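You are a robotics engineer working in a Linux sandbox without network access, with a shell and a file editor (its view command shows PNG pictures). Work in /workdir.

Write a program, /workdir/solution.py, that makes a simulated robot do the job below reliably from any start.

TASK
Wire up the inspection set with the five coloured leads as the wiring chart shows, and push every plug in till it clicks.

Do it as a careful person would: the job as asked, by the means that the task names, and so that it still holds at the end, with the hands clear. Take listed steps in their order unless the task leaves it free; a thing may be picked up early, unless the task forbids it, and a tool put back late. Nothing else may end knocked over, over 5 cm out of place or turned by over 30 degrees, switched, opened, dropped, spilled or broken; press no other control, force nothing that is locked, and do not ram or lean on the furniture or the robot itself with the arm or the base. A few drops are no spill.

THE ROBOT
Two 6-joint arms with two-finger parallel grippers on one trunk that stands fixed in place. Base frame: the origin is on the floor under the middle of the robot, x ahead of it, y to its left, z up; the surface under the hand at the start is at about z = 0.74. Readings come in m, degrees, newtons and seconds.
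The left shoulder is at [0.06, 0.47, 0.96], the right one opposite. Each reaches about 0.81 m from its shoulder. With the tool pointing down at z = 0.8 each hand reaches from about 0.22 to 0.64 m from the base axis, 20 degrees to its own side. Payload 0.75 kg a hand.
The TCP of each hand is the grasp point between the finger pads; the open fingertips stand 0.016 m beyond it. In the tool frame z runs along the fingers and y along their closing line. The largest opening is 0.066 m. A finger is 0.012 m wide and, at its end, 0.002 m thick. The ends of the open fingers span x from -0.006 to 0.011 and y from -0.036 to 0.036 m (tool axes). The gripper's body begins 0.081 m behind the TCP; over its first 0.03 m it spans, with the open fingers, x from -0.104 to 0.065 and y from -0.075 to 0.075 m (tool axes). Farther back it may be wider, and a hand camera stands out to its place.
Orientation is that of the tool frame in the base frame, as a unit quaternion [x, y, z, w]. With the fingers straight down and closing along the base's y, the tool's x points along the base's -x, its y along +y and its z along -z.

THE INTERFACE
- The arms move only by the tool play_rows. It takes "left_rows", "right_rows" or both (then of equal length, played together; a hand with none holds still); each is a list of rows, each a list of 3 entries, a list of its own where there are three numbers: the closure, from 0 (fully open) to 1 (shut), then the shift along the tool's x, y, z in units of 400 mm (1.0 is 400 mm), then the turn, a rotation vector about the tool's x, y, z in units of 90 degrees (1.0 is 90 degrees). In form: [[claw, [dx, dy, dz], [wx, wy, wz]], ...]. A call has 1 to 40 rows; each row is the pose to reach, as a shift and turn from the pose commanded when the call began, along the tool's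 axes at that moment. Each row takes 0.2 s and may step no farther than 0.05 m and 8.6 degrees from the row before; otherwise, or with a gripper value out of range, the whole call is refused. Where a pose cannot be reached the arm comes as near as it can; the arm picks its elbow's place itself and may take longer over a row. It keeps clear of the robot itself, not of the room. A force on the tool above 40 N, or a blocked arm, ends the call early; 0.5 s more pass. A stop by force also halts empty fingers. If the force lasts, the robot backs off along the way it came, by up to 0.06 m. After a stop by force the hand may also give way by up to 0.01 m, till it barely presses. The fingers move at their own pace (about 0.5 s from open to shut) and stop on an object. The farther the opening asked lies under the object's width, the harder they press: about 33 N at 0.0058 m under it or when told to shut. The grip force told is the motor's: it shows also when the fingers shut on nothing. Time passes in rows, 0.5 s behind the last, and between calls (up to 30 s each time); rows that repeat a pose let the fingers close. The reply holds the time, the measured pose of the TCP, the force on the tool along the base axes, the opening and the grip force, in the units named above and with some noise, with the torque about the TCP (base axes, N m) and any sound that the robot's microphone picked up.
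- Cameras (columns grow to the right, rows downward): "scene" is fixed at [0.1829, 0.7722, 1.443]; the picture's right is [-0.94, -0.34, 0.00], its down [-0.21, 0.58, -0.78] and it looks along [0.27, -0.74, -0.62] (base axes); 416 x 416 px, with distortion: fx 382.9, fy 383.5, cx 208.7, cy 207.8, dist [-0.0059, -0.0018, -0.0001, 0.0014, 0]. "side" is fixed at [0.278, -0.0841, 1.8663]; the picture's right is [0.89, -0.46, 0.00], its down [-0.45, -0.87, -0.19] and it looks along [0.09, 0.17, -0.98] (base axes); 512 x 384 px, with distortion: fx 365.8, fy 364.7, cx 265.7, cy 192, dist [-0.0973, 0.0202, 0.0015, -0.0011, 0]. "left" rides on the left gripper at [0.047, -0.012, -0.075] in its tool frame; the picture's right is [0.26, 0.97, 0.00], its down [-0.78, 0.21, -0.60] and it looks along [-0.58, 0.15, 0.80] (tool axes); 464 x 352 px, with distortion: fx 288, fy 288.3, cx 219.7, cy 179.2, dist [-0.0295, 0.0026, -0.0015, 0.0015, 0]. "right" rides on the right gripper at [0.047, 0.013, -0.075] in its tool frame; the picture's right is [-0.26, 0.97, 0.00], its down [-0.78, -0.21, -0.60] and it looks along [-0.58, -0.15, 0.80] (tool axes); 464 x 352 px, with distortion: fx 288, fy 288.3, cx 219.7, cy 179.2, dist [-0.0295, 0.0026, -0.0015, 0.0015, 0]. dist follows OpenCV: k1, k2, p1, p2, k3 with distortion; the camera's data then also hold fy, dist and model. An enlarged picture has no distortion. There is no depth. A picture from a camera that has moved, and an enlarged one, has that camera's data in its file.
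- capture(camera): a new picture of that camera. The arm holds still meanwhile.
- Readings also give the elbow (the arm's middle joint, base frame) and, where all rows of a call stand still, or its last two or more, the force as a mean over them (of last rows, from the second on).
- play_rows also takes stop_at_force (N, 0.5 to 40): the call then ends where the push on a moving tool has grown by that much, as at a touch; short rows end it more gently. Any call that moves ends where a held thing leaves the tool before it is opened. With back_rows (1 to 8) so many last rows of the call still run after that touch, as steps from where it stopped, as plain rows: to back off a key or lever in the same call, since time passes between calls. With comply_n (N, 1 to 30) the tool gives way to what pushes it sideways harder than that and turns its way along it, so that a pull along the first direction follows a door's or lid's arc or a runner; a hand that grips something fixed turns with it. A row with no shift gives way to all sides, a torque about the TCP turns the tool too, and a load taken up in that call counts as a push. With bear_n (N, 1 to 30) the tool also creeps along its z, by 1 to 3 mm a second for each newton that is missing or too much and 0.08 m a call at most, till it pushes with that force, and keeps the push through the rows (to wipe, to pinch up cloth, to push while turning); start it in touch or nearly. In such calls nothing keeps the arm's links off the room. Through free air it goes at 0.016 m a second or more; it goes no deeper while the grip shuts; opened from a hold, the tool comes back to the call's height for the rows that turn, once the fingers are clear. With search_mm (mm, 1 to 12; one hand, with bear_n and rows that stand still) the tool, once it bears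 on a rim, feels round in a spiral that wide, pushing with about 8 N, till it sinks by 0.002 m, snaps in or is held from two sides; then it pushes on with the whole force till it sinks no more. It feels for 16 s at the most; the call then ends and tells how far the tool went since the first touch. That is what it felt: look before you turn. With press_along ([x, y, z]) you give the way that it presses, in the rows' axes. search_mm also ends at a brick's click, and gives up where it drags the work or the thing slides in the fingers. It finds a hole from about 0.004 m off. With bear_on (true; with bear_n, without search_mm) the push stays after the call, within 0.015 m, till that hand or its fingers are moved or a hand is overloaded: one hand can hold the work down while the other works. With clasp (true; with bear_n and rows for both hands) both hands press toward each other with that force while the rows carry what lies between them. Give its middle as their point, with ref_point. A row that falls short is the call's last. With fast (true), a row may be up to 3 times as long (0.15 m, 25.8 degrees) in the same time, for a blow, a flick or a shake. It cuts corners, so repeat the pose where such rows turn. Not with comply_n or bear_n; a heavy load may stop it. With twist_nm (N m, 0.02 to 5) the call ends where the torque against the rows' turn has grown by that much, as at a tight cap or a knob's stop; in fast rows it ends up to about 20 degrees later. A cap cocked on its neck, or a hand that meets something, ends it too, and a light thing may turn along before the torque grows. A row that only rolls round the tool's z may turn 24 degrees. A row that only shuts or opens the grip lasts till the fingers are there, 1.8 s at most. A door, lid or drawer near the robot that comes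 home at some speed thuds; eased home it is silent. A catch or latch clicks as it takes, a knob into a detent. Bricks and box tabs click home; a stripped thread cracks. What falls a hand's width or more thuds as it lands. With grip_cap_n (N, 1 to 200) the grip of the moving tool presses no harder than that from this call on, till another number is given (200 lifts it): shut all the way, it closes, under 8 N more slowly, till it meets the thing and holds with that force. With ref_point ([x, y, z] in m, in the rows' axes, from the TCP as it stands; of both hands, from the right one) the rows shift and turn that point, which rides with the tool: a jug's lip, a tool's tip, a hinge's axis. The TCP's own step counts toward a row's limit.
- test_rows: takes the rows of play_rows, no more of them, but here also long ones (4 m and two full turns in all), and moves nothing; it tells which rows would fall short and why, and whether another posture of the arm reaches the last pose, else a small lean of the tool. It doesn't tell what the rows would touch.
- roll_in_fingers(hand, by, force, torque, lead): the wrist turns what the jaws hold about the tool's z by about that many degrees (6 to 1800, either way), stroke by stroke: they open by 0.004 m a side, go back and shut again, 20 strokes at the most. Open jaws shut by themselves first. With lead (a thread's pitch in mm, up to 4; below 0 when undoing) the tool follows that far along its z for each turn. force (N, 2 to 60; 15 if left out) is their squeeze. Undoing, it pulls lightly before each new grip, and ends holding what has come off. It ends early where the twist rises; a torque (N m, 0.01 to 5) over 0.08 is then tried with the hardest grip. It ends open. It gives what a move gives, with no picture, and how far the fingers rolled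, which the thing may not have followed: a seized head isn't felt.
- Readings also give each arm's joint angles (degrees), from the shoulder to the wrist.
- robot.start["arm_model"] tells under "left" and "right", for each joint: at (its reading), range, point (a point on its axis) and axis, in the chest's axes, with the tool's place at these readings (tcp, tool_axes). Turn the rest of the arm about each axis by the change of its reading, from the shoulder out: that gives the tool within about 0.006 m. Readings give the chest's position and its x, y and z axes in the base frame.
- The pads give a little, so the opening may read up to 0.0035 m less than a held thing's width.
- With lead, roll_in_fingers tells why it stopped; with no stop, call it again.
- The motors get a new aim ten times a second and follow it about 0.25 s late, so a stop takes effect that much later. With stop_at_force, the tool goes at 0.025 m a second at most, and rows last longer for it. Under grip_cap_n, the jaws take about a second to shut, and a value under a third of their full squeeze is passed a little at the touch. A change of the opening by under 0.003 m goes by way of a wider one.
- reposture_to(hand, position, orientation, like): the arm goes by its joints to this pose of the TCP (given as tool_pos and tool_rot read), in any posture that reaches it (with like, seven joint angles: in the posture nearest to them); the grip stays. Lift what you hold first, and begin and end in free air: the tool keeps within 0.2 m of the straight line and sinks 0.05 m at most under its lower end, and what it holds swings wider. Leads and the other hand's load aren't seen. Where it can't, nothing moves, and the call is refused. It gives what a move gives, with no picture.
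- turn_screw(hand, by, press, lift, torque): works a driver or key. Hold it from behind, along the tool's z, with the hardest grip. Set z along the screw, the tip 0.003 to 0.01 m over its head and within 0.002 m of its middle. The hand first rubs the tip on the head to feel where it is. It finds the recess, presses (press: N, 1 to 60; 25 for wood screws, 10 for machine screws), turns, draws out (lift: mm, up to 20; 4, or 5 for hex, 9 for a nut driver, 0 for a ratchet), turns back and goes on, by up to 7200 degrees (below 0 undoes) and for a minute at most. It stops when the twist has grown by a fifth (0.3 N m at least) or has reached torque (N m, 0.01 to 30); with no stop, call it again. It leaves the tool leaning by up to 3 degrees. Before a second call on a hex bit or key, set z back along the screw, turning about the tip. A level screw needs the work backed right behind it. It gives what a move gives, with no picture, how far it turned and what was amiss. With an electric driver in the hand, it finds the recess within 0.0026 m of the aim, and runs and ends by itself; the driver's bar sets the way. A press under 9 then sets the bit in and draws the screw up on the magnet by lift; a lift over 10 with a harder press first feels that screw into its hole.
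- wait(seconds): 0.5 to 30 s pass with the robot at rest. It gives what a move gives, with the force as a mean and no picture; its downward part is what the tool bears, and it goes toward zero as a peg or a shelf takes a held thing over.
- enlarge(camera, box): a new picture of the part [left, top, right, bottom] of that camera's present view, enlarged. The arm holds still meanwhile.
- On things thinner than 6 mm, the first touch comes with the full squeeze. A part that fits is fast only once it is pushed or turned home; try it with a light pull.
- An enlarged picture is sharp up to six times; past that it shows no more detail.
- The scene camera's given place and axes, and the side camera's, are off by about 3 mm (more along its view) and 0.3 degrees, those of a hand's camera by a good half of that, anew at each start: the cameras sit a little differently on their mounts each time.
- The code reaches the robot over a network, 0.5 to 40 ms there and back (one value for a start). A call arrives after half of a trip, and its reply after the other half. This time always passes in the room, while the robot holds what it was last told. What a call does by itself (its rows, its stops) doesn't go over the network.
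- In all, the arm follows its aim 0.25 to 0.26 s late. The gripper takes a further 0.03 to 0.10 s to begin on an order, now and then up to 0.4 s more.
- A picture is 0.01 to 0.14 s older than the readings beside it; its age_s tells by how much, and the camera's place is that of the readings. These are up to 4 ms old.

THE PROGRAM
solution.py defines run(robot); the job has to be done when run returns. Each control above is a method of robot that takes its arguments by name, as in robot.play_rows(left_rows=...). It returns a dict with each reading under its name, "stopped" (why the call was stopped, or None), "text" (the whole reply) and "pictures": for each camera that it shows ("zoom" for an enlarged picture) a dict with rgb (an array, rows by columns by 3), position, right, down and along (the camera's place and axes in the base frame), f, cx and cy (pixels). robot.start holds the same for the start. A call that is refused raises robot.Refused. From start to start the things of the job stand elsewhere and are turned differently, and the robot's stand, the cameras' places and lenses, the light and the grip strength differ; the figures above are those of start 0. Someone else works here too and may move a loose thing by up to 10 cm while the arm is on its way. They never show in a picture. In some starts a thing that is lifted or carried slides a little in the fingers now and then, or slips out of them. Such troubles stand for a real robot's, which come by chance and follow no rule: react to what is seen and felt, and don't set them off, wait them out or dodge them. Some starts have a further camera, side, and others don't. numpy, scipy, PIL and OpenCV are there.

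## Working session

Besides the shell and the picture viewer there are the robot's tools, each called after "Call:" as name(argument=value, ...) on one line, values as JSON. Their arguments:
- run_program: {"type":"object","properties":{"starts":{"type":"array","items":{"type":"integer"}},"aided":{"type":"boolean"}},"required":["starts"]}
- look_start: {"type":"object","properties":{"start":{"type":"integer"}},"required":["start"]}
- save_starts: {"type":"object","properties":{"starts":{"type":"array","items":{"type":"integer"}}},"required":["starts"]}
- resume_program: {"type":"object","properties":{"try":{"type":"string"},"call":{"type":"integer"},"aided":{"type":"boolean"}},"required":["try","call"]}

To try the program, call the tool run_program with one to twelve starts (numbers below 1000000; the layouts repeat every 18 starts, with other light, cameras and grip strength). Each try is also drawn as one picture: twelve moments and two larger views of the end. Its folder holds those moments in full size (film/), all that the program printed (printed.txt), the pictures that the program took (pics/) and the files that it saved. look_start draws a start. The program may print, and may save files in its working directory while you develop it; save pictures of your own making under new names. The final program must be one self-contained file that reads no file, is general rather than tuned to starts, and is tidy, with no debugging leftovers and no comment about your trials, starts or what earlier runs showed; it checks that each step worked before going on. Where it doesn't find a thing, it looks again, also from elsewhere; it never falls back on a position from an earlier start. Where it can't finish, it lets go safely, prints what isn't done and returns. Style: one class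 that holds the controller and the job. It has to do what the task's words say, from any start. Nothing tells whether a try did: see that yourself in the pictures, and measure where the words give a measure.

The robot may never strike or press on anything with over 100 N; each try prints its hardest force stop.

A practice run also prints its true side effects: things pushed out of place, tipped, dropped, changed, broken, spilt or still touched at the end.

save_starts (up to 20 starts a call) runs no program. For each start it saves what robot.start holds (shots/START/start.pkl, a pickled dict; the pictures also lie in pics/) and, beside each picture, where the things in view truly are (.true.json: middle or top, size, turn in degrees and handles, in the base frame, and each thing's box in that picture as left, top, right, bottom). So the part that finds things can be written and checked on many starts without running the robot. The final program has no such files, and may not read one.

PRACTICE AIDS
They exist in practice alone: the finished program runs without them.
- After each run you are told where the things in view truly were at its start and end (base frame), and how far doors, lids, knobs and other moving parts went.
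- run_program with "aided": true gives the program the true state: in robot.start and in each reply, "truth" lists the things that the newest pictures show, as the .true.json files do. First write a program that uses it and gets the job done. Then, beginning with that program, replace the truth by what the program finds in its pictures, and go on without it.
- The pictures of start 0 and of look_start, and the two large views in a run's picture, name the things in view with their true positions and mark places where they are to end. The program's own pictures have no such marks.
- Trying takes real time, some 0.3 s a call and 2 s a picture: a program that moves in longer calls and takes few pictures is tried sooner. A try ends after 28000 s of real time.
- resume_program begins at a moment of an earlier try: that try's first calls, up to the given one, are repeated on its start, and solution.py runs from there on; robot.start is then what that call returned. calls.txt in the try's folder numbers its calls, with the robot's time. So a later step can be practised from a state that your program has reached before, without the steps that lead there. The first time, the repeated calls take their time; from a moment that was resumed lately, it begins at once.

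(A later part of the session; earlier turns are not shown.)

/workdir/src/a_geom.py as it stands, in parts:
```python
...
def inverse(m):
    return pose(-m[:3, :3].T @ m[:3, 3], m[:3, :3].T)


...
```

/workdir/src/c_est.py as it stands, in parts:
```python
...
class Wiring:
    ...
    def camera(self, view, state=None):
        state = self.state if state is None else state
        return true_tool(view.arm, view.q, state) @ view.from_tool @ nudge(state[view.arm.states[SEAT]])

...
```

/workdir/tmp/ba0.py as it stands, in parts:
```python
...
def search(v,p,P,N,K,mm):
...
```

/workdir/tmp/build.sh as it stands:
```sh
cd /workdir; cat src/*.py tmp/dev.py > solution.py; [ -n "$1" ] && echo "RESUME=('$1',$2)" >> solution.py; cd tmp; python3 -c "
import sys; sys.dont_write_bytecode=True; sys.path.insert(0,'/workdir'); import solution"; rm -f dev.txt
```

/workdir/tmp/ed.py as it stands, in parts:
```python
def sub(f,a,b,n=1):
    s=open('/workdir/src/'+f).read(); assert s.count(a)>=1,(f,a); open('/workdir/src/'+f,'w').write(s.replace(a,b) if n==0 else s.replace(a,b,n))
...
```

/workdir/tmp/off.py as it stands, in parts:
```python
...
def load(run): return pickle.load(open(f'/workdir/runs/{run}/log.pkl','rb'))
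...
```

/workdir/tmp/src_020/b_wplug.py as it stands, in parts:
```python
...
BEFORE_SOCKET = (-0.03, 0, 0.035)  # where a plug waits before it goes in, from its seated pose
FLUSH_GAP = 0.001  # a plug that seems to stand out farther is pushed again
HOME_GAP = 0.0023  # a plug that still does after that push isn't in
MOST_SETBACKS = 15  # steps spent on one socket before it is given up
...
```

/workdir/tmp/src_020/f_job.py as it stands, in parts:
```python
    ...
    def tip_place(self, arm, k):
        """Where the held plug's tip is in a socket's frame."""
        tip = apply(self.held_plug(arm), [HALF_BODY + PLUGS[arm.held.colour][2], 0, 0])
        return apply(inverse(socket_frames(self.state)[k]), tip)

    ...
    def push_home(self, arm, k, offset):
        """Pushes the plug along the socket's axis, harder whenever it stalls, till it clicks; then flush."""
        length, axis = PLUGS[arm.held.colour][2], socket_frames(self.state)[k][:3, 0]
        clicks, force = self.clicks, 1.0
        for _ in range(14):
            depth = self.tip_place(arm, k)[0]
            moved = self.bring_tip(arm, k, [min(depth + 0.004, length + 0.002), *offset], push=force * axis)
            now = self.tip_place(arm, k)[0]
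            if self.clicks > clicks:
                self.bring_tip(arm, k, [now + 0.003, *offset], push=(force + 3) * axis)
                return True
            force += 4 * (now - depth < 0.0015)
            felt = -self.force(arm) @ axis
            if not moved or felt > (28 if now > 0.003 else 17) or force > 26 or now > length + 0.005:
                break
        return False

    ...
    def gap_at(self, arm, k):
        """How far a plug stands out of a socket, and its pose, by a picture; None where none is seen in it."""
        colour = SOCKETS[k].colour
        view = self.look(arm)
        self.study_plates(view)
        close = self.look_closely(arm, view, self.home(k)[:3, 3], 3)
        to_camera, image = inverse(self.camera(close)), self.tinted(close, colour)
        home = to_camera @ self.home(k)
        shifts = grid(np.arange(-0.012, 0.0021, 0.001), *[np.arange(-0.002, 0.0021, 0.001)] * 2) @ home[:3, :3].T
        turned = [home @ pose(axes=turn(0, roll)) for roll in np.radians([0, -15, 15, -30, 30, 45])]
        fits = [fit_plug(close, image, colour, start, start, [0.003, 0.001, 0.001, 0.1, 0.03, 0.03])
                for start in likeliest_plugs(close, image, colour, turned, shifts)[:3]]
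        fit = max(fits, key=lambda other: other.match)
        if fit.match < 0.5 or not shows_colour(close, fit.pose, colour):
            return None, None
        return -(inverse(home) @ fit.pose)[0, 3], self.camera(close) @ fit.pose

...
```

Call:
run_program(starts=[30,34,21,31], aided=true)

```text
start 30: the program ran to its end; ended at 1365 s after 689 calls; force stops 1, the hardest at 40 N; side effects: none; picture: runs/020_start30/film.png
truly, at the start (base frame, m): red lead middle [0.371, 0.37, 0.743]; red plug middle [0.466, 0.444, 0.747], turned -67.0 degrees; red plug middle [0.491, 0.385, 0.747], turned -67.0 degrees; white lead middle [0.338, 0.085, 0.744]; white plug middle [0.432, 0.163, 0.746], turned -63.0 degrees; white plug middle [0.459, 0.109, 0.746], turned -66.0 degrees; yellow lead middle [0.307, 0.031, 0.744]; yellow plug middle [0.429, 0.017, 0.747], turned -110.0 degrees; yellow plug middle [0.406, -0.043, 0.746], turned -111.0 degrees; green lead middle [0.338, -0.129, 0.743]; green plug middle [0.46, -0.115, 0.747], turned -99.0 degrees; green plug middle [0.45, -0.178, 0.747], turned -99.0 degrees; blue lead middle [0.409, -0.361, 0.743]; blue plug middle [0.48, -0.264, 0.746], turned -52.0 degrees; blue plug middle [0.52, -0.314, 0.746], turned -52.0 degrees
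truly, at the end (base frame, m): red lead middle [0.415, 0.361, 0.762]; red plug middle [0.529, 0.415, 0.78], turned -90.0 degrees; red plug middle [0.529, 0.31, 0.78], turned -90.0 degrees; white lead middle [0.416, 0.193, 0.761]; white plug middle [0.531, 0.25, 0.78], turned -90.0 degrees; white plug middle [0.531, 0.145, 0.78], turned -89.0 degrees; yellow lead middle [0.429, -0.021, 0.76]; yellow plug middle [0.531, 0.085, 0.78], turned -90.0 degrees; yellow plug middle [0.531, -0.135, 0.78], turned -90.0 degrees; green lead middle [0.434, -0.102, 0.761]; green plug middle [0.53, 0.025, 0.78], turned -90.0 degrees; green plug middle [0.53, -0.23, 0.78], turned -90.0 degrees; blue lead middle [0.455, -0.193, 0.764]; blue plug middle [0.528, -0.035, 0.78], turned -89.0 degrees; blue plug middle [0.528, -0.35, 0.78], turned -90.0 degrees; screw-in filter middle [0.34, 0.71, 0.746], turned -90.0 degrees
All five leads are plugged in.
seated [0, 1, 2, 3, 4, 5, 6, 7, 8, 9]

start 34: the program ran to its end; ended at 1271 s after 683 calls; force stops 0; side effects: none; picture: runs/020_start34/film.png
truly, at the start (base frame, m): red lead middle [0.349, 0.419, 0.743]; red plug middle [0.467, 0.392, 0.747], turned -118.0 degrees; red plug middle [0.437, 0.336, 0.747], turned -118.0 degrees; white lead middle [0.275, 0.147, 0.743]; white plug middle [0.393, 0.184, 0.746], turned -88.0 degrees; white plug middle [0.395, 0.12, 0.746], turned -88.0 degrees; yellow lead middle [0.398, 0.067, 0.744]; yellow plug middle [0.495, 0.143, 0.746], turned -108.0 degrees; yellow plug middle [0.475, 0.082, 0.746], turned -108.0 degrees; green lead middle [0.349, -0.008, 0.744]; green plug middle [0.47, 0.008, 0.748], turned -98.0 degrees; green plug middle [0.462, -0.056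, 0.747], turned -98.0 degrees; blue lead middle [0.376, -0.264, 0.743]; blue plug middle [0.484, -0.21, 0.746], turned -79.0 degrees; blue plug middle [0.497, -0.273, 0.746], turned -79.0 degrees
truly, at the end (base frame, m): red lead middle [0.415, 0.363, 0.762]; red plug middle [0.529, 0.415, 0.78], turned -90.0 degrees; red plug middle [0.529, 0.31, 0.78], turned -90.0 degrees; white lead middle [0.415, 0.196, 0.761]; white plug middle [0.531, 0.25, 0.78], turned -90.0 degrees; white plug middle [0.531, 0.145, 0.78], turned -90.0 degrees; yellow lead middle [0.454, -0.05, 0.77]; yellow plug middle [0.531, 0.085, 0.78], turned 89.0 degrees; yellow plug middle [0.531, -0.135, 0.78], turned -91.0 degrees; green lead middle [0.451, -0.11, 0.759]; green plug middle [0.53, 0.025, 0.78], turned -90.0 degrees; blue lead middle [0.458, -0.192, 0.765]; blue plug middle [0.528, -0.035, 0.78], turned -89.0 degrees; blue plug middle [0.528, -0.35, 0.78], turned -91.0 degrees
All five leads are plugged in.
seated [0, 1, 2, 3, 4, 5, 6, 7, 8, 9]

start 21: the program ran to its end; ended at 1475 s after 702 calls; force stops 0; side effects: none; picture: runs/020_start21/film.png
truly, at the start (base frame, m): red lead middle [0.246, 0.246, 0.743]; red plug middle [0.321, 0.34, 0.747], turned -54.0 degrees; red plug middle [0.359, 0.288, 0.747], turned -54.0 degrees; white lead middle [0.391, 0.307, 0.746]; white plug middle [0.51, 0.304, 0.746], turned -108.0 degrees; white plug middle [0.49, 0.243, 0.746], turned -108.0 degrees; yellow lead middle [0.352, -0.056, 0.743]; yellow plug middle [0.45, 0.019, 0.746], turned -68.0 degrees; yellow plug middle [0.474, -0.04, 0.746], turned -68.0 degrees; green lead middle [0.324, -0.192, 0.743]; green plug middle [0.417, -0.112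, 0.747], turned -65.0 degrees; green plug middle [0.445, -0.17, 0.747], turned -65.0 degrees; blue lead middle [0.394, -0.294, 0.743]; blue plug middle [0.507, -0.336, 0.746], turned -126.0 degrees; blue plug middle [0.47, -0.388, 0.746], turned -126.0 degrees
truly, at the end (base frame, m): red lead middle [0.415, 0.362, 0.761]; red plug middle [0.529, 0.415, 0.78], turned -90.0 degrees; red plug middle [0.529, 0.31, 0.78], turned -90.0 degrees; white lead middle [0.419, 0.196, 0.76]; white plug middle [0.531, 0.25, 0.78], turned -90.0 degrees; white plug middle [0.531, 0.145, 0.78], turned -90.0 degrees; yellow lead middle [0.428, -0.022, 0.76]; yellow plug middle [0.531, 0.085, 0.78], turned -90.0 degrees; yellow plug middle [0.531, -0.135, 0.78], turned -90.0 degrees; green lead middle [0.432, -0.093, 0.761]; green plug middle [0.53, 0.024, 0.781], turned -87.0 degrees; green plug middle [0.528, -0.228, 0.78], turned -96.0 degrees; blue lead middle [0.452, -0.192, 0.77]; blue plug middle [0.528, -0.035, 0.78], turned -90.0 degrees; blue plug middle [0.528, -0.35, 0.78], turned -91.0 degrees; screw-in filter middle [0.34, 0.71, 0.746], turned -90.0 degrees
All five leads are plugged in.
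seated [0, 1, 2, 3, 4, 5, 6, 7, 8, 9]

start 31: the program ran to its end; ended at 1027 s after 542 calls; force stops 0; side effects: none; picture: runs/020_start31/film.png
truly, at the start (base frame, m): red lead middle [0.289, 0.384, 0.743]; red plug middle [0.409, 0.379, 0.747], turned -108.0 degrees; red plug middle [0.39, 0.318, 0.747], turned -108.0 degrees; white lead middle [0.37, 0.127, 0.743]; white plug middle [0.461, 0.208, 0.746], turned -67.0 degrees; white plug middle [0.49, 0.151, 0.746], turned -64.0 degrees; yellow lead middle [0.336, 0.084, 0.745]; yellow plug middle [0.454, 0.048, 0.747], turned -122.0 degrees; yellow plug middle [0.419, -0.007, 0.746], turned -123.0 degrees; green lead middle [0.279, -0.111, 0.745]; green plug middle [0.398, -0.084, 0.747], turned -92.0 degrees; green plug middle [0.396, -0.148, 0.748], turned -93.0 degrees; blue lead middle [0.362, -0.188, 0.743]; blue plug middle [0.475, -0.229, 0.746], turned -125.0 degrees; blue plug middle [0.439, -0.282, 0.746], turned -126.0 degrees
truly, at the end (base frame, m): red lead middle [0.415, 0.363, 0.761]; red plug middle [0.529, 0.415, 0.78], turned -90.0 degrees; red plug middle [0.529, 0.31, 0.78], turned -90.0 degrees; white lead middle [0.415, 0.198, 0.761]; white plug middle [0.531, 0.25, 0.78], turned -90.0 degrees; white plug middle [0.531, 0.145, 0.78], turned -90.0 degrees; yellow lead middle [0.427, -0.025, 0.76]; yellow plug middle [0.531, 0.085, 0.78], turned -90.0 degrees; yellow plug middle [0.531, -0.135, 0.78], turned -90.0 degrees; green lead middle [0.433, -0.102, 0.764]; green plug middle [0.53, 0.025, 0.78], turned -90.0 degrees; green plug middle [0.531, -0.23, 0.78], turned -90.0 degrees; blue lead middle [0.452, -0.191, 0.768]; blue plug middle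 [0.528, -0.035, 0.78], turned -90.0 degrees; blue plug middle [0.528, -0.349, 0.78], turned -91.0 degrees
All five leads are plugged in.
seated [0, 1, 2, 3, 4, 5, 6, 7, 8, 9]
```

```bash
cd /workdir; for s in 30 34 21 31; do echo "== $s"; python3 tmp/sum.py 020_start$s | grep -vE '^[0-9]+ k. see. @\S+ snap[0-9]+ gap\S+ =>T' | cut -c1-260; done
```

```text
== 30
195 k4 seeL =>F
204 k5 seeR @r(462,-111,-9) rest(375,-60,-26) =>T
228 k5 seeR @r(390,-58,16) rest(415,-80,-52) =>T
329 k6 seeR @r(476,-262,21) STOP361push_home PUSH_HOME [2.51 3.95 3.8 ] snap23 gap-1.7 =>T
387 k8 seeR @r(427,-151,-51) cov148 dragT =>T
452 k7 seeR @r(399,-24,-54) cov59 dragT =>T
475 k7 seeL @l(343,2,-67) rest(355,40,52) =>T
499 k7 seeR @r(377,23,-12) FAR509 snap14 gap-2.2 =>T
539 k4 seeL @l(504,141,15) cov823 dragF =>F
549 k4 seeL @l(503,141,15) cov774 seeL dragT =>T
572 k4 seeL @l(457,122,5) cov216 seeL NOSIGHT dragT =>T
597 k4 seeL @l(402,125,60) cov22 snap14 gap-0.9 =>T
  gap-0.7 gap-0.7 gap-0.4 gap0.1 gap-0.8 gap-1.4 gap-1.6 gap-2.0 gap-2.0 gap-1.2 seated [0, 1, 2, 3, 4, 5, 6, 7, 8, 9]
== 34
122 k5 seeL @l(476,10,-7) LINE_UP [-2.87 0.68 -4.05] snap22 gap-1.0 =>T
216 k6 seeR @r(493,-209,23) dragT =>T
237 k6 seeR @r(455,-256,44) PUSH_HOME [ 1.51 0.42 -3.8 ] snap16 gap-1.8 =>T
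292 k7 seeL =>F
378 k7 seeL @l(482,80,6) rest(340,20,26) =>T
408 k7 seeR @r(345,27,61) cov12 dragT =>T
555 k4 seeL @l(452,36,128) rest(459,80,0) =>T
578 k4 seeL @l(462,64,50) LINE_UP [-0.14 -3.56 4.63] snap18 gap-1.0 =>T
  gap-0.9 gap-0.9 gap-0.5 gap-0.2 gap-1.3 gap-1.5 gap-2.0 gap-2.0 gap-1.6 gap-0.6 seated [0, 1, 2, 3, 4, 5, 6, 7, 8, 9]
== 21
61 k4 seeL @l(454,24,23) FAR74 snap17 gap-0.6 =>T
107 k5 seeR @r(421,-109,25) rest(357,100,52) =>T
134 k5 seeL @l(361,111,60) cov39 dragT =>T
164 k5 seeL @l(319,130,75) cov24 seeL dragT =>T
195 k5 seeL @l(326,63,75) cov187 seeL dragT =>T
232 k5 seeR @r(311,16,76) cov33 rest(377,-60,-26) =>T
330 k1 seeL =>F
337 k1 seeL @l(376,261,27) cov174 dragT =>T
507 k7 seeL @l(520,-46,-25) rest(338,0,26) =>T
  gap-1.6 gap-1.2 gap-0.3 gap-0.2 gap-0.6 gap-0.7 gap-2.0 gap-2.4 gap0.4 gap-0.9 seated [0, 1, 2, 3, 4, 5, 6, 7, 8, 9]
== 31
289 k5 seeR @r(398,-87,-3) rest(375,-40,-26) =>T
423 k8 seeR @r(402,-149,-61) cov19 dragT =>T
  gap-0.8 gap-0.8 gap-0.2 gap-0.3 gap-1.1 gap-1.4 gap-1.4 gap-1.6 gap-1.5 gap-0.7 seated [0, 1, 2, 3, 4, 5, 6, 7, 8, 9]
```

View /workdir/runs/020_start34/film.png

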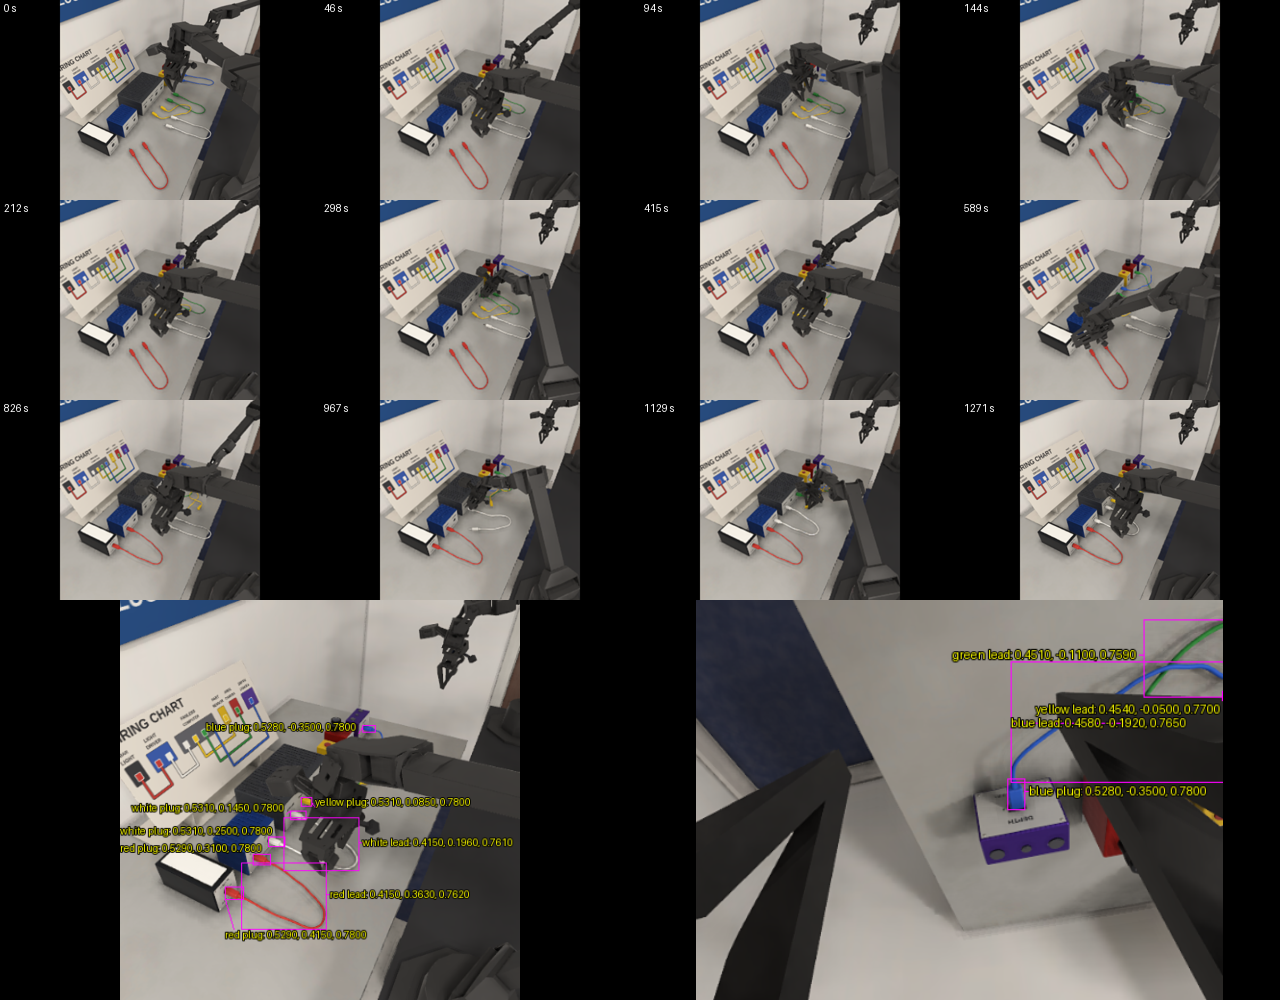

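```bash
cd /workdir; grep -n "STOP 361" -B22 -A22 runs/020_start30/dev.txt | cut -c1-220
```

```text
333-  close_on 336-337 r (476,-262,22) (-3,0,180) 0.0170 -> True 0.0158
334-     mv 338 r wire err [ 0.4 -0.1 -0.4] F [0.7, 0.4, -2.6] q [ 27.  24. 109.  -6.  28.   6.]
335-   watch 339-340 r -> True m0.82 grip [ 2.7  0.2 12.9] tilt 20.3 w0.0158
336-     mv 341 r carry err [ 0.6 -2.3 -3.6] F [-6.4, -8.1, 0.5] q [ 50.  55.  48. -19.  65.  52.]
337-   carry 341-341 r (500,-30,0) -> True 
338-   watch 342-343 r -> True m0.97 grip [ 3.   0.1 13.4] tilt 17.2 w0.0158
339-     mv 344 r line_up err [-1.4  0.3 -2.3] F [-5.8, -7.4, -0.1] q [ 49.  63.  40. -15.  68.  50.]
340-   watch 345-346 r -> True m0.88 grip [ 2.6  0.2 13.1] tilt 17.1 w0.0158
341-     mv 347 r line_up err [-0.2  0.6 -0.5] F [-6.9, -8.6, 0.8] q [ 48.  64.  36. -15.  70.  49.]
342-   watch 348-349 r -> True m0.97 grip [ 3.1  0.  13.6] tilt 17.1 w0.0158
343-     mv 350 r line_up err [-0.7  0.3 -1.1] F [-7.4, -7.6, 0.6] q [ 48.  65.  34. -15.  71.  48.]
344-     mv 351 r line_up err [ 0.1 -0.1 -2.2] F [-7.4, -8.0, 0.0] q [ 48.  66.  32. -15.  72.  48.]
345-     mv 352 r line_up err [-0.5 -0.1 -2.7] F [4.6, 5.4, -2.5] q [ 48.  66.  32. -15.  72.  48.]
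346-     mv 353 r line_up err [-0.3 -1.1 -1.9] F [8.9, 9.5, -1.6] q [ 48.  66.  33. -15.  72.  48.]
347-  line_up 344-353 r 6 [0. 0.] -> True [-2.36 -1.17 -2.01]
348-     mv 354 r push_home err [-0.1  0.3  2.4] F [-9.4, -8.4, 1.5] q [ 48.  67.  30. -15.  73.  48.]
349-     mv 355 r push_home err [-3.8  2.1  2.1] F [-10.6, -7.7, 1.9] q [ 48.  69.  27. -15.  75.  47.]
350-     mv 356 r push_home err [-3.6  1.9  0.1] F [-11.2, -2.0, 2.6] q [ 48.  69.  27. -15.  75.  47.]
351-     mv 357 r push_home err [-4.1  2.3 -2.4] F [-14.6, -2.0, 1.3] q [ 48.  69.  27. -15.  74.  47.]
352-     mv 358 r push_home err [-3.7  2.9 -3.4] F [-11.6, 7.1, 3.8] q [ 48.  69.  26. -15.  75.  47.]
353-     mv 359 r push_home err [-3.8  3.5 -2.5] F [-14.4, 7.2, -2.4] q [ 48.  69.  27. -15.  74.  46.]
354-     mv 360 r push_home err [-2.5  4.2  1.9] F [-26.6, -4.4, -3.1] q [ 48.  70.  25. -15.  76.  46.]
355:!STOP 361 push_home stopped in row 6 (right hand): the force on the tool passed its limit at 40 N (the readings are from after the [-8.6, -8.2, -1.1]
356-     mv 361 r push_home err [-5.   3.8  3.9] F [-8.6, -8.2, -1.1] q [ 48.  70.  24. -15.  76.  46.]
357-  push_home 354-361 r 6 [0. 0.] -> False [2.51 3.95 3.8 ]
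358-     mv 363 r wire err [ 0.7 -0.3 -1.2] F [8.1, 9.2, -2.4] q [ 48.  65.  35. -15.  71.  49.]
359-     mv 364 r carry err [-1.2 -1.1  3. ] F [7.1, 8.0, -2.9] q [ 49.  57.  42. -15.  71.  50.]
360-   carry 364-364 r (500,-30,0) -> True 
361-   watch 365-366 r -> True m0.93 grip [ 3.7  0.  13. ] tilt 23.6 w0.0158
362-     mv 367 r line_up err [ 0.  -0.9  0.4] F [2.4, 0.9, 2.0] q [ 50.  58.  49. -23.  60.  57.]
363-   watch 368-369 r -> True m0.93 grip [ 3.7 -0.1 13.2] tilt 23.7 w0.0158
364-     mv 370 r line_up err [-0.1  2.1  2.1] F [-7.0, -7.6, 1.1] q [ 50.  60.  46. -22.  61.  56.]
365-   watch 371-372 r -> True m0.93 grip [ 3.8  0.1 12.7] tilt 23.8 w0.0158
366-     mv 373 r line_up err [-0.6  1.3  0.4] F [-5.6, -5.7, 1.3] q [ 49.  61.  45. -22.  62.  55.]
367-     mv 374 r line_up err [-0.7 -0.5 -0.4] F [6.6, 9.4, -2.4] q [ 49.  60.  45. -22.  61.  55.]
368-  line_up 367-374 r 6 [0. 0.] -> True [-2.74 -0.52 -0.51]
369-     mv 375 r push_home err [ 0.5 -0.1  0.5] F [-8.2, -8.4, 0.8] q [ 49.  61.  44. -22.  62.  55.]
370-     mv 376 r push_home err [-2.3  0.9  0.7] F [-11.6, -11.0, 2.7] q [ 49.  62.  42. -22.  63.  54.]
371-     mv 377 r push_home err [-3.5  0.9  0.8] F [-13.2, -11.5, 3.6] q [ 49.  62.  41. -22.  63.  54.]
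372-     mv 378 r push_home err [-1.6  0.9  0.4] F [-13.7, -7.7, 2.9] q [ 49.  63.  41. -22.  63.  54.]
373-     mv 379 r push_home err [-3.7  0.9  0.5] F [-18.0, -12.3, 3.0] q [ 49.  63.  40. -22.  64.  53.]
374-  heard 380 snap [-22.7, -13.1, 1.6]
375-     mv 380 r push_home err [-0.   1.   0.4] F [-22.7, -13.1, 1.6] q [ 49.  64.  39. -22.  64.  52.]
376-     mv 381 r push_home err [-2.8  1.1  0.4] F [-26.4, -13.0, 3.5] q [ 49.  64.  38. -22.  65.  52.]
377-  push_home 375-381 r 6 [0. 0.] -> True [10.32  1.21  0.37]
```

```bash
cd /workdir; cat tmp/t40.py; python3 tmp/sum.py 020_start21 | cut -c1-200
```

```text
from off import *
import re,collections
rows=[]
for d in sorted(glob.glob('/workdir/runs/01[2-6]_start*')):
    run=d.split('/')[-1]; log=load(run); s=int(run.split('start')[1]); off={2:.1,14:.1,6:-.1,11:-.1,17:-.1}.get(s%18,0)
    Y=np.array([0.415,0.31,0.25,0.145,0.085,0.025,-0.035,-0.135,-0.23,-0.35])+off
    seen=collections.defaultdict(list)
    for l in open(d+'/dev.txt'):
        m=re.match(r' gap_at (\d+)-\d+ (.) (\d) -> \[(-?[\d.]+) ',l)
        if m:
            i,h,k,g=int(m[1]),m[2],int(m[3]),float(m[4])*1000; c=SOCKETS[k].colour
            for t in log[i][2].get('truth') or []:
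                if t['name']==c+' plug' and abs(t['centre'][1]-Y[k])<0.01 and t['centre'][2]>0.77:
                    true=(0.545-HALF_BODY+(PLUGS[c][2]-SLEEVE)/2-t['centre'][0])*1000
                    seen[k].append((true,g,h))
    for k,v in seen.items(): rows.append((run,k,SOCKETS[k].colour,v[0][0],v[-1][0],v[0][1],v[-1][1],v[-1][2]))
for c in PLUGS:
    R=[r for r in rows if r[2]==c]
    print(c,'first',sorted(collections.Counter(round(r[3],1) for r in R).items()),'last',sorted(collections.Counter(round(r[4],1) for r in R).items()),'creep',sorted(collections.Counter(round(r[4]-r[3],1) for r in R).items()))
    for h in 'lr':
        e=[r[6]-r[4] for r in R if r[7]==h]
        if e: print('    ',h,len(e),np.mean(e).round(2),np.std(e).round(2),np.min(e).round(1),np.max(e).round(1))
log=load('019_start12'); last=None
for i,(n,k,r,m) in enumerate(log):
    if r.get('truth') and n=='capture':
        for t in r['truth']:
            if t['name']=='yellow plug' and t['centre'][1]<0 and t['centre']!=last: print(i,t['centre'],end='; '); last=t['centre']
61 k4 seeL @l(454,24,23) FAR74 snap17 gap-0.6 =>T
107 k5 seeR @r(421,-109,25) rest(357,100,52) =>T
134 k5 seeL @l(361,111,60) cov39 dragT =>T
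164 k5 seeL @l(319,130,75) cov24 seeL dragT =>T
195 k5 seeL @l(326,63,75) cov187 seeL dragT =>T
232 k5 seeR @r(311,16,76) cov33 rest(377,-60,-26) =>T
258 k3 seeL @l(490,248,-17) snap14 gap-0.7 =>T
296 k2 seeL @l(503,303,19) snap12 gap-0.2 =>T
330 k1 seeL =>F
337 k1 seeL @l(376,261,27) cov174 dragT =>T
359 k1 seeL @l(355,302,37) snap13 gap-1.1 =>T
396 k0 seeL @l(343,416,82) snap12 gap-1.3 =>T
429 k5 seeL @l(392,-60,-4) snap18 gap-1.3 =>T
471 k8 seeR @r(419,-140,-53) snap13 gap-1.9 =>T
507 k7 seeL @l(520,-46,-25) rest(338,0,26) =>T
533 k7 seeR @r(327,-20,-44) snap14 gap-2.3 =>T
576 k6 seeR @r(514,-333,-35) snap13 gap-1.7 =>T
614 k9 seeR @r(451,-287,-62) snap11 gap-1.1 =>T
  gap-1.6 gap-1.2 gap-0.3 gap-0.2 gap-0.6 gap-0.7 gap-2.0 gap-2.4 gap0.4 gap-0.9 seated [0, 1, 2, 3, 4, 5, 6, 7, 8, 9]
```

```bash
cd /workdir/tmp; cat > t41.py <<'EOF'
from off import *
import sys
log=load(sys.argv[1]); name=sys.argv[2]; y=float(sys.argv[3]); last=None
for i,(n,k,r,m) in enumerate(log):
    if r.get('truth') and n=='capture':
        for t in r['truth']:
            if t['name']==name and abs(t['centre'][1]-y)<0.012 and t['centre'][2]>0.77:
                v=(t['centre'],t.get('turn'))
                if v!=last: print(i,m['tag'],t['centre'],{a:b for a,b in t.items() if a not in('name','centre','box','size')}); last=v
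EOF
python3 t41.py 020_start21 "green plug" -0.23;  python3 t41.py 020_start21 "green plug" 0.025
```

```text
485 watch [0.5, -0.229, 0.819] {'yaw': -91.0, 'tilt': 92, 'foot_top_z': [0.811, 0.827]}
488 watch [0.504, -0.231, 0.779] {'yaw': -91.0, 'tilt': 90, 'foot_top_z': [0.772, 0.787]}
491 watch [0.509, -0.231, 0.78] {'yaw': -90.0, 'tilt': 90, 'foot_top_z': [0.773, 0.788]}
505 gap_at [0.53, -0.23, 0.78] {'yaw': -90.0, 'tilt': 89, 'foot_top_z': [0.772, 0.788]}
531 note_plugs [0.528, -0.228, 0.78] {'yaw': -97.0, 'tilt': 89, 'foot_top_z': [0.772, 0.788]}
245 watch [0.308, 0.015, 0.799] {'yaw': -15.0, 'tilt': 90, 'foot_top_z': [0.791, 0.807]}
444 watch [0.498, 0.027, 0.814] {'yaw': -90.0, 'tilt': 90, 'foot_top_z': [0.806, 0.821]}
447 watch [0.504, 0.026, 0.779] {'yaw': -90.0, 'tilt': 90, 'foot_top_z': [0.772, 0.787]}
450 watch [0.509, 0.024, 0.78] {'yaw': -90.0, 'tilt': 90, 'foot_top_z': [0.772, 0.788]}
466 gap_at [0.531, 0.025, 0.78] {'yaw': -90.0, 'tilt': 90, 'foot_top_z': [0.772, 0.788]}
531 note_plugs [0.53, 0.024, 0.781] {'yaw': -86.0, 'tilt': 88, 'foot_top_z': [0.772, 0.789]}
```

View /workdir/runs/020_start21/film.png

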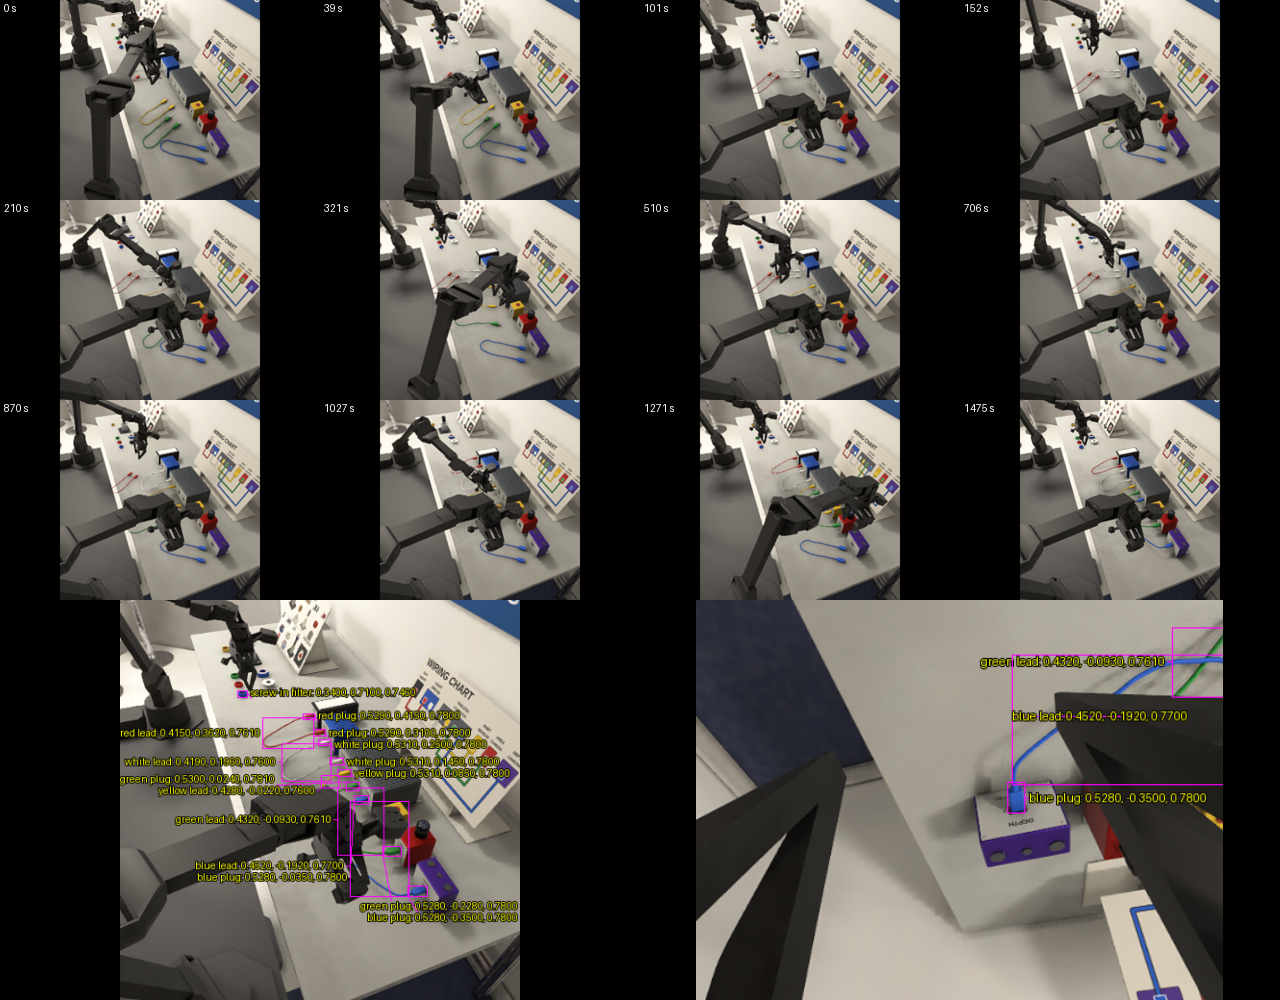

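```bash
cd /workdir/tmp; cat > t42.py <<'EOF'
import glob,re,numpy as np
ok=[];bad=[]
for d in sorted(glob.glob('/workdir/runs/01[4-6]_start*')+glob.glob('/workdir/runs/02*_start*')):
    cur=[];snap=False
    for l in open(d+'/dev.txt'):
        m=re.search(r'(?:mv|far) (\d+) (.) push_home err \[(.*?)\] F \[(.*?)\] q \[(.*?)\]',l)
        if 'heard' in l and 'snap' in l: snap=True
        if m and not snap:
            e=np.array(m[3].split(),float); F=np.array(m[4].split(','),float); q=np.array(m[5].split(),float)
            cur.append((np.hypot(e[1],e[2]),-F[0],q[2]))
        m=re.match(r'  push_home (\d+)-(\d+) (.) (\d) .*-> (True|False) \[(.*)\]',l)
        if m:
            if cur:
                c=np.array(cur); (ok if m[5]=='True' else bad).append((d[-11:],m[1],m[3],m[4],len(c),c[:,0].max().round(1),c[:,1].max(),c[:,2].min(),m[6]))
            cur=[];snap=False
print(len(ok),len(bad)); L=np.array([o[5] for o in ok]); print(np.percentile(L,[50,90,95,99,100]))
for o in sorted(ok,key=lambda o:-o[5])[:8]: print(o)
print('elbow',sorted(o[7] for o in ok)[:15])
for b in bad: print('bad',b)
EOF
python3 t42.py; cd ..; grep -n "LINE_UP\|line_up.*False" runs/020_start34/dev.txt; grep -n "line_up 5[89].*False" -B14 runs/020_start34/dev.txt | cut -c1-170
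```

```text
157 9
[0.8   1.44  1.8   2.784 3.6  ]
('015_start10', '347', 'l', '1', 6, np.float64(3.6), np.float64(14.0), np.float64(100.0), '10.69 -2.36 -2.58')
('015_start10', '388', 'l', '4', 7, np.float64(3.4), np.float64(13.0), np.float64(63.0), '15.48 -2.66 -2.04')
('016_start15', '563', 'l', '4', 7, np.float64(2.3), np.float64(15.1), np.float64(57.0), '15.36 -0.62 -1.31')
('/015_start9', '273', 'r', '6', 5, np.float64(2.1), np.float64(14.9), np.float64(58.0), ' 9.61  0.11 -1.06')
('/015_start9', '312', 'l', '2', 5, np.float64(2.0), np.float64(12.9), np.float64(98.0), '14.89  0.16 -0.13')
('/014_start1', '68', 'l', '0', 4, np.float64(1.9), np.float64(14.5), np.float64(97.0), '11.32 -0.21  1.09')
('/014_start4', '74', 'l', '0', 3, np.float64(1.8), np.float64(14.1), np.float64(104.0), '10.57  1.72  0.25')
('020_start21', '599', 'r', '6', 4, np.float64(1.8), np.float64(13.2), np.float64(55.0), '10.36  0.06 -0.56')
elbow [np.float64(32.0), np.float64(33.0), np.float64(37.0), np.float64(39.0), np.float64(40.0), np.float64(40.0), np.float64(41.0), np.float64(44.0), np.float64(46.0), np.float64(46.0), np.float64(51.0), np.float64(51.0), np.float64(51.0), np.float64(52.0), np.float64(52.0)]
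bad ('015_start11', '74', 'l', '3', 13, np.float64(3.7), np.float64(17.7), np.float64(57.0), '18.65  0.45  0.01')
bad ('015_start11', '101', 'l', '3', 11, np.float64(2.0), np.float64(20.6), np.float64(56.0), '18.02  0.58  0.7 ')
bad ('015_start11', '123', 'l', '3', 8, np.float64(2.8), np.float64(29.3), np.float64(61.0), '11.32 -1.91 -0.85')
bad ('015_start11', '144', 'l', '3', 11, np.float64(2.8), np.float64(15.8), np.float64(60.0), '19.32  1.07 -0.74')
bad ('015_start11', '166', 'l', '3', 9, np.float64(3.4), np.float64(30.5), np.float64(77.0), '12.02 -2.1  -1.08')
bad ('015_start11', '185', 'l', '3', 10, np.float64(3.1), np.float64(28.4), np.float64(76.0), '12.98 -4.12 -0.28')
bad ('015_start12', '478', 'r', '7', 4, np.float64(2.2), np.float64(17.4), np.float64(63.0), ' 2.7   0.01 -2.61')
bad ('020_start30', '354', 'r', '6', 8, np.float64(5.4), np.float64(26.6), np.float64(24.0), '2.51 3.95 3.8 ')
bad ('020_start34', '264', 'r', '6', 3, np.float64(3.6), np.float64(17.9), np.float64(52.0), ' 1.51  0.42 -3.8 ')
107:  line_up 141-150 l 5 [0. 0.] -> False [-2.87  0.68 -4.05]
555:  line_up 594-603 l 4 [0. 0.] -> False [-0.14 -3.56  4.63]
541-  close_on 585-587 l (462,64,50) (-3,0,180) 0.0130 -> True 0.012
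542-     mv 588 l wire err [ 0.7 -1.1  2.4] F [-1.5, 1.8, -1.9] q [ 52.  59.  41. -20.  85. 104.]
543-   watch 589-590 l -> True m0.70 grip [ 2.2 -0.4 11.6] tilt 20.9 w0.012
544-     mv 591 l carry err [-2.7  1.3 -2.9] F [5.5, -6.2, -1.7] q [ 47.  45.  67. -20.  56.  55.]
545-   carry 591-591 l (502,87,0) -> True 
546-   watch 592-593 l -> True m0.75 grip [ 1.7  0.1 12. ] tilt 21.0 w0.0119
547-     mv 594 l line_up err [ 0.9 -0.9  1.5] F [-4.3, 3.2, 1.6] q [ 46.  50.  65. -21.  53.  56.]
548-   watch 595-596 l -> True m0.75 grip [ 1.7 -0.2 12.1] tilt 20.3 w0.0119
549-     mv 597 l line_up err [-0.2 -1.1  0.3] F [-3.7, 2.3, 0.8] q [ 46.  51.  63. -19.  55.  54.]
550-   watch 598-599 l -> True m0.75 grip [ 1.7  0.2 12.5] tilt 20.3 w0.0119
551-     mv 600 l line_up err [ 0.4 -0.6  1.6] F [-4.2, 3.6, 0.5] q [ 46.  52.  61. -19.  57.  53.]
552-     mv 601 l line_up err [ 0.1  0.8 -0.9] F [5.9, -6.4, -1.4] q [ 45.  52.  61. -19.  56.  53.]
553-     mv 602 l line_up err [-0.4  1.3 -1.3] F [1.4, -1.0, -2.3] q [ 45.  52.  61. -19.  56.  53.]
554-     mv 603 l line_up err [ 1.8 -3.3  4.4] F [0.3, -0.7, -2.7] q [ 46.  52.  61. -19.  56.  53.]
555:  line_up 594-603 l 4 [0. 0.] -> False [-0.14 -3.56  4.63]
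```

```bash
cd /workdir/tmp; cat > e50.py <<'EOF'
from ed import *
sub('f_job.py','''            now = self.tip_place(arm, k)[0]
            if self.clicks > clicks:''','''            now, *aside = self.tip_place(arm, k)
            if self.clicks > clicks:''')
sub('f_job.py','''            if not moved or felt > (28 if now > 0.003 else 17) or force > 26 or now > length + 0.005:
                break
''','''            missed = now > length + 0.005 or np.linalg.norm(np.subtract(aside, offset)) > 0.004
            if missed or not moved or felt > (28 if now > 0.003 else 17) or force > 26:
                break
''')
sub('f_job.py','''        return -(inverse(home) @ fit.pose)[0, 3], self.camera(close) @ fit.pose''','''        return GLOW * (colour != "white") - (inverse(home) @ fit.pose)[0, 3], self.camera(close) @ fit.pose''')
sub('b_wplug.py','''FLUSH_GAP = 0.001  # a plug that seems to stand out farther is pushed again
''','''GLOW = 0.0012  # a coloured plug looks that much deeper in its socket than it is
FLUSH_GAP = 0.001  # a plug that stands out farther is pushed again
''')
EOF
cat ed.py; python3 e50.py; cd ..; sed -i 's/GLOW/COLOUR_BIAS/' src/*.py; sh tmp/build.sh; python3 tmp/lint.py;  cat src/*.py | awk 'length>120'
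```

```text
def sub(f,a,b,n=1):
    s=open('/workdir/src/'+f).read(); assert s.count(a)>=1,(f,a); open('/workdir/src/'+f,'w').write(s.replace(a,b) if n==0 else s.replace(a,b,n))
def swap(f,start,end,new):
    s=open('/workdir/src/'+f).read(); i=s.index(start); j=s.index(end,i+1) if end else len(s); open('/workdir/src/'+f,'w').write(s[:i]+new+s[j:])
unused top ['run']
unused meth ['__init__']
unread attrs []
unknown self set()
anchor unused {None} undefined set() shadows set()
```

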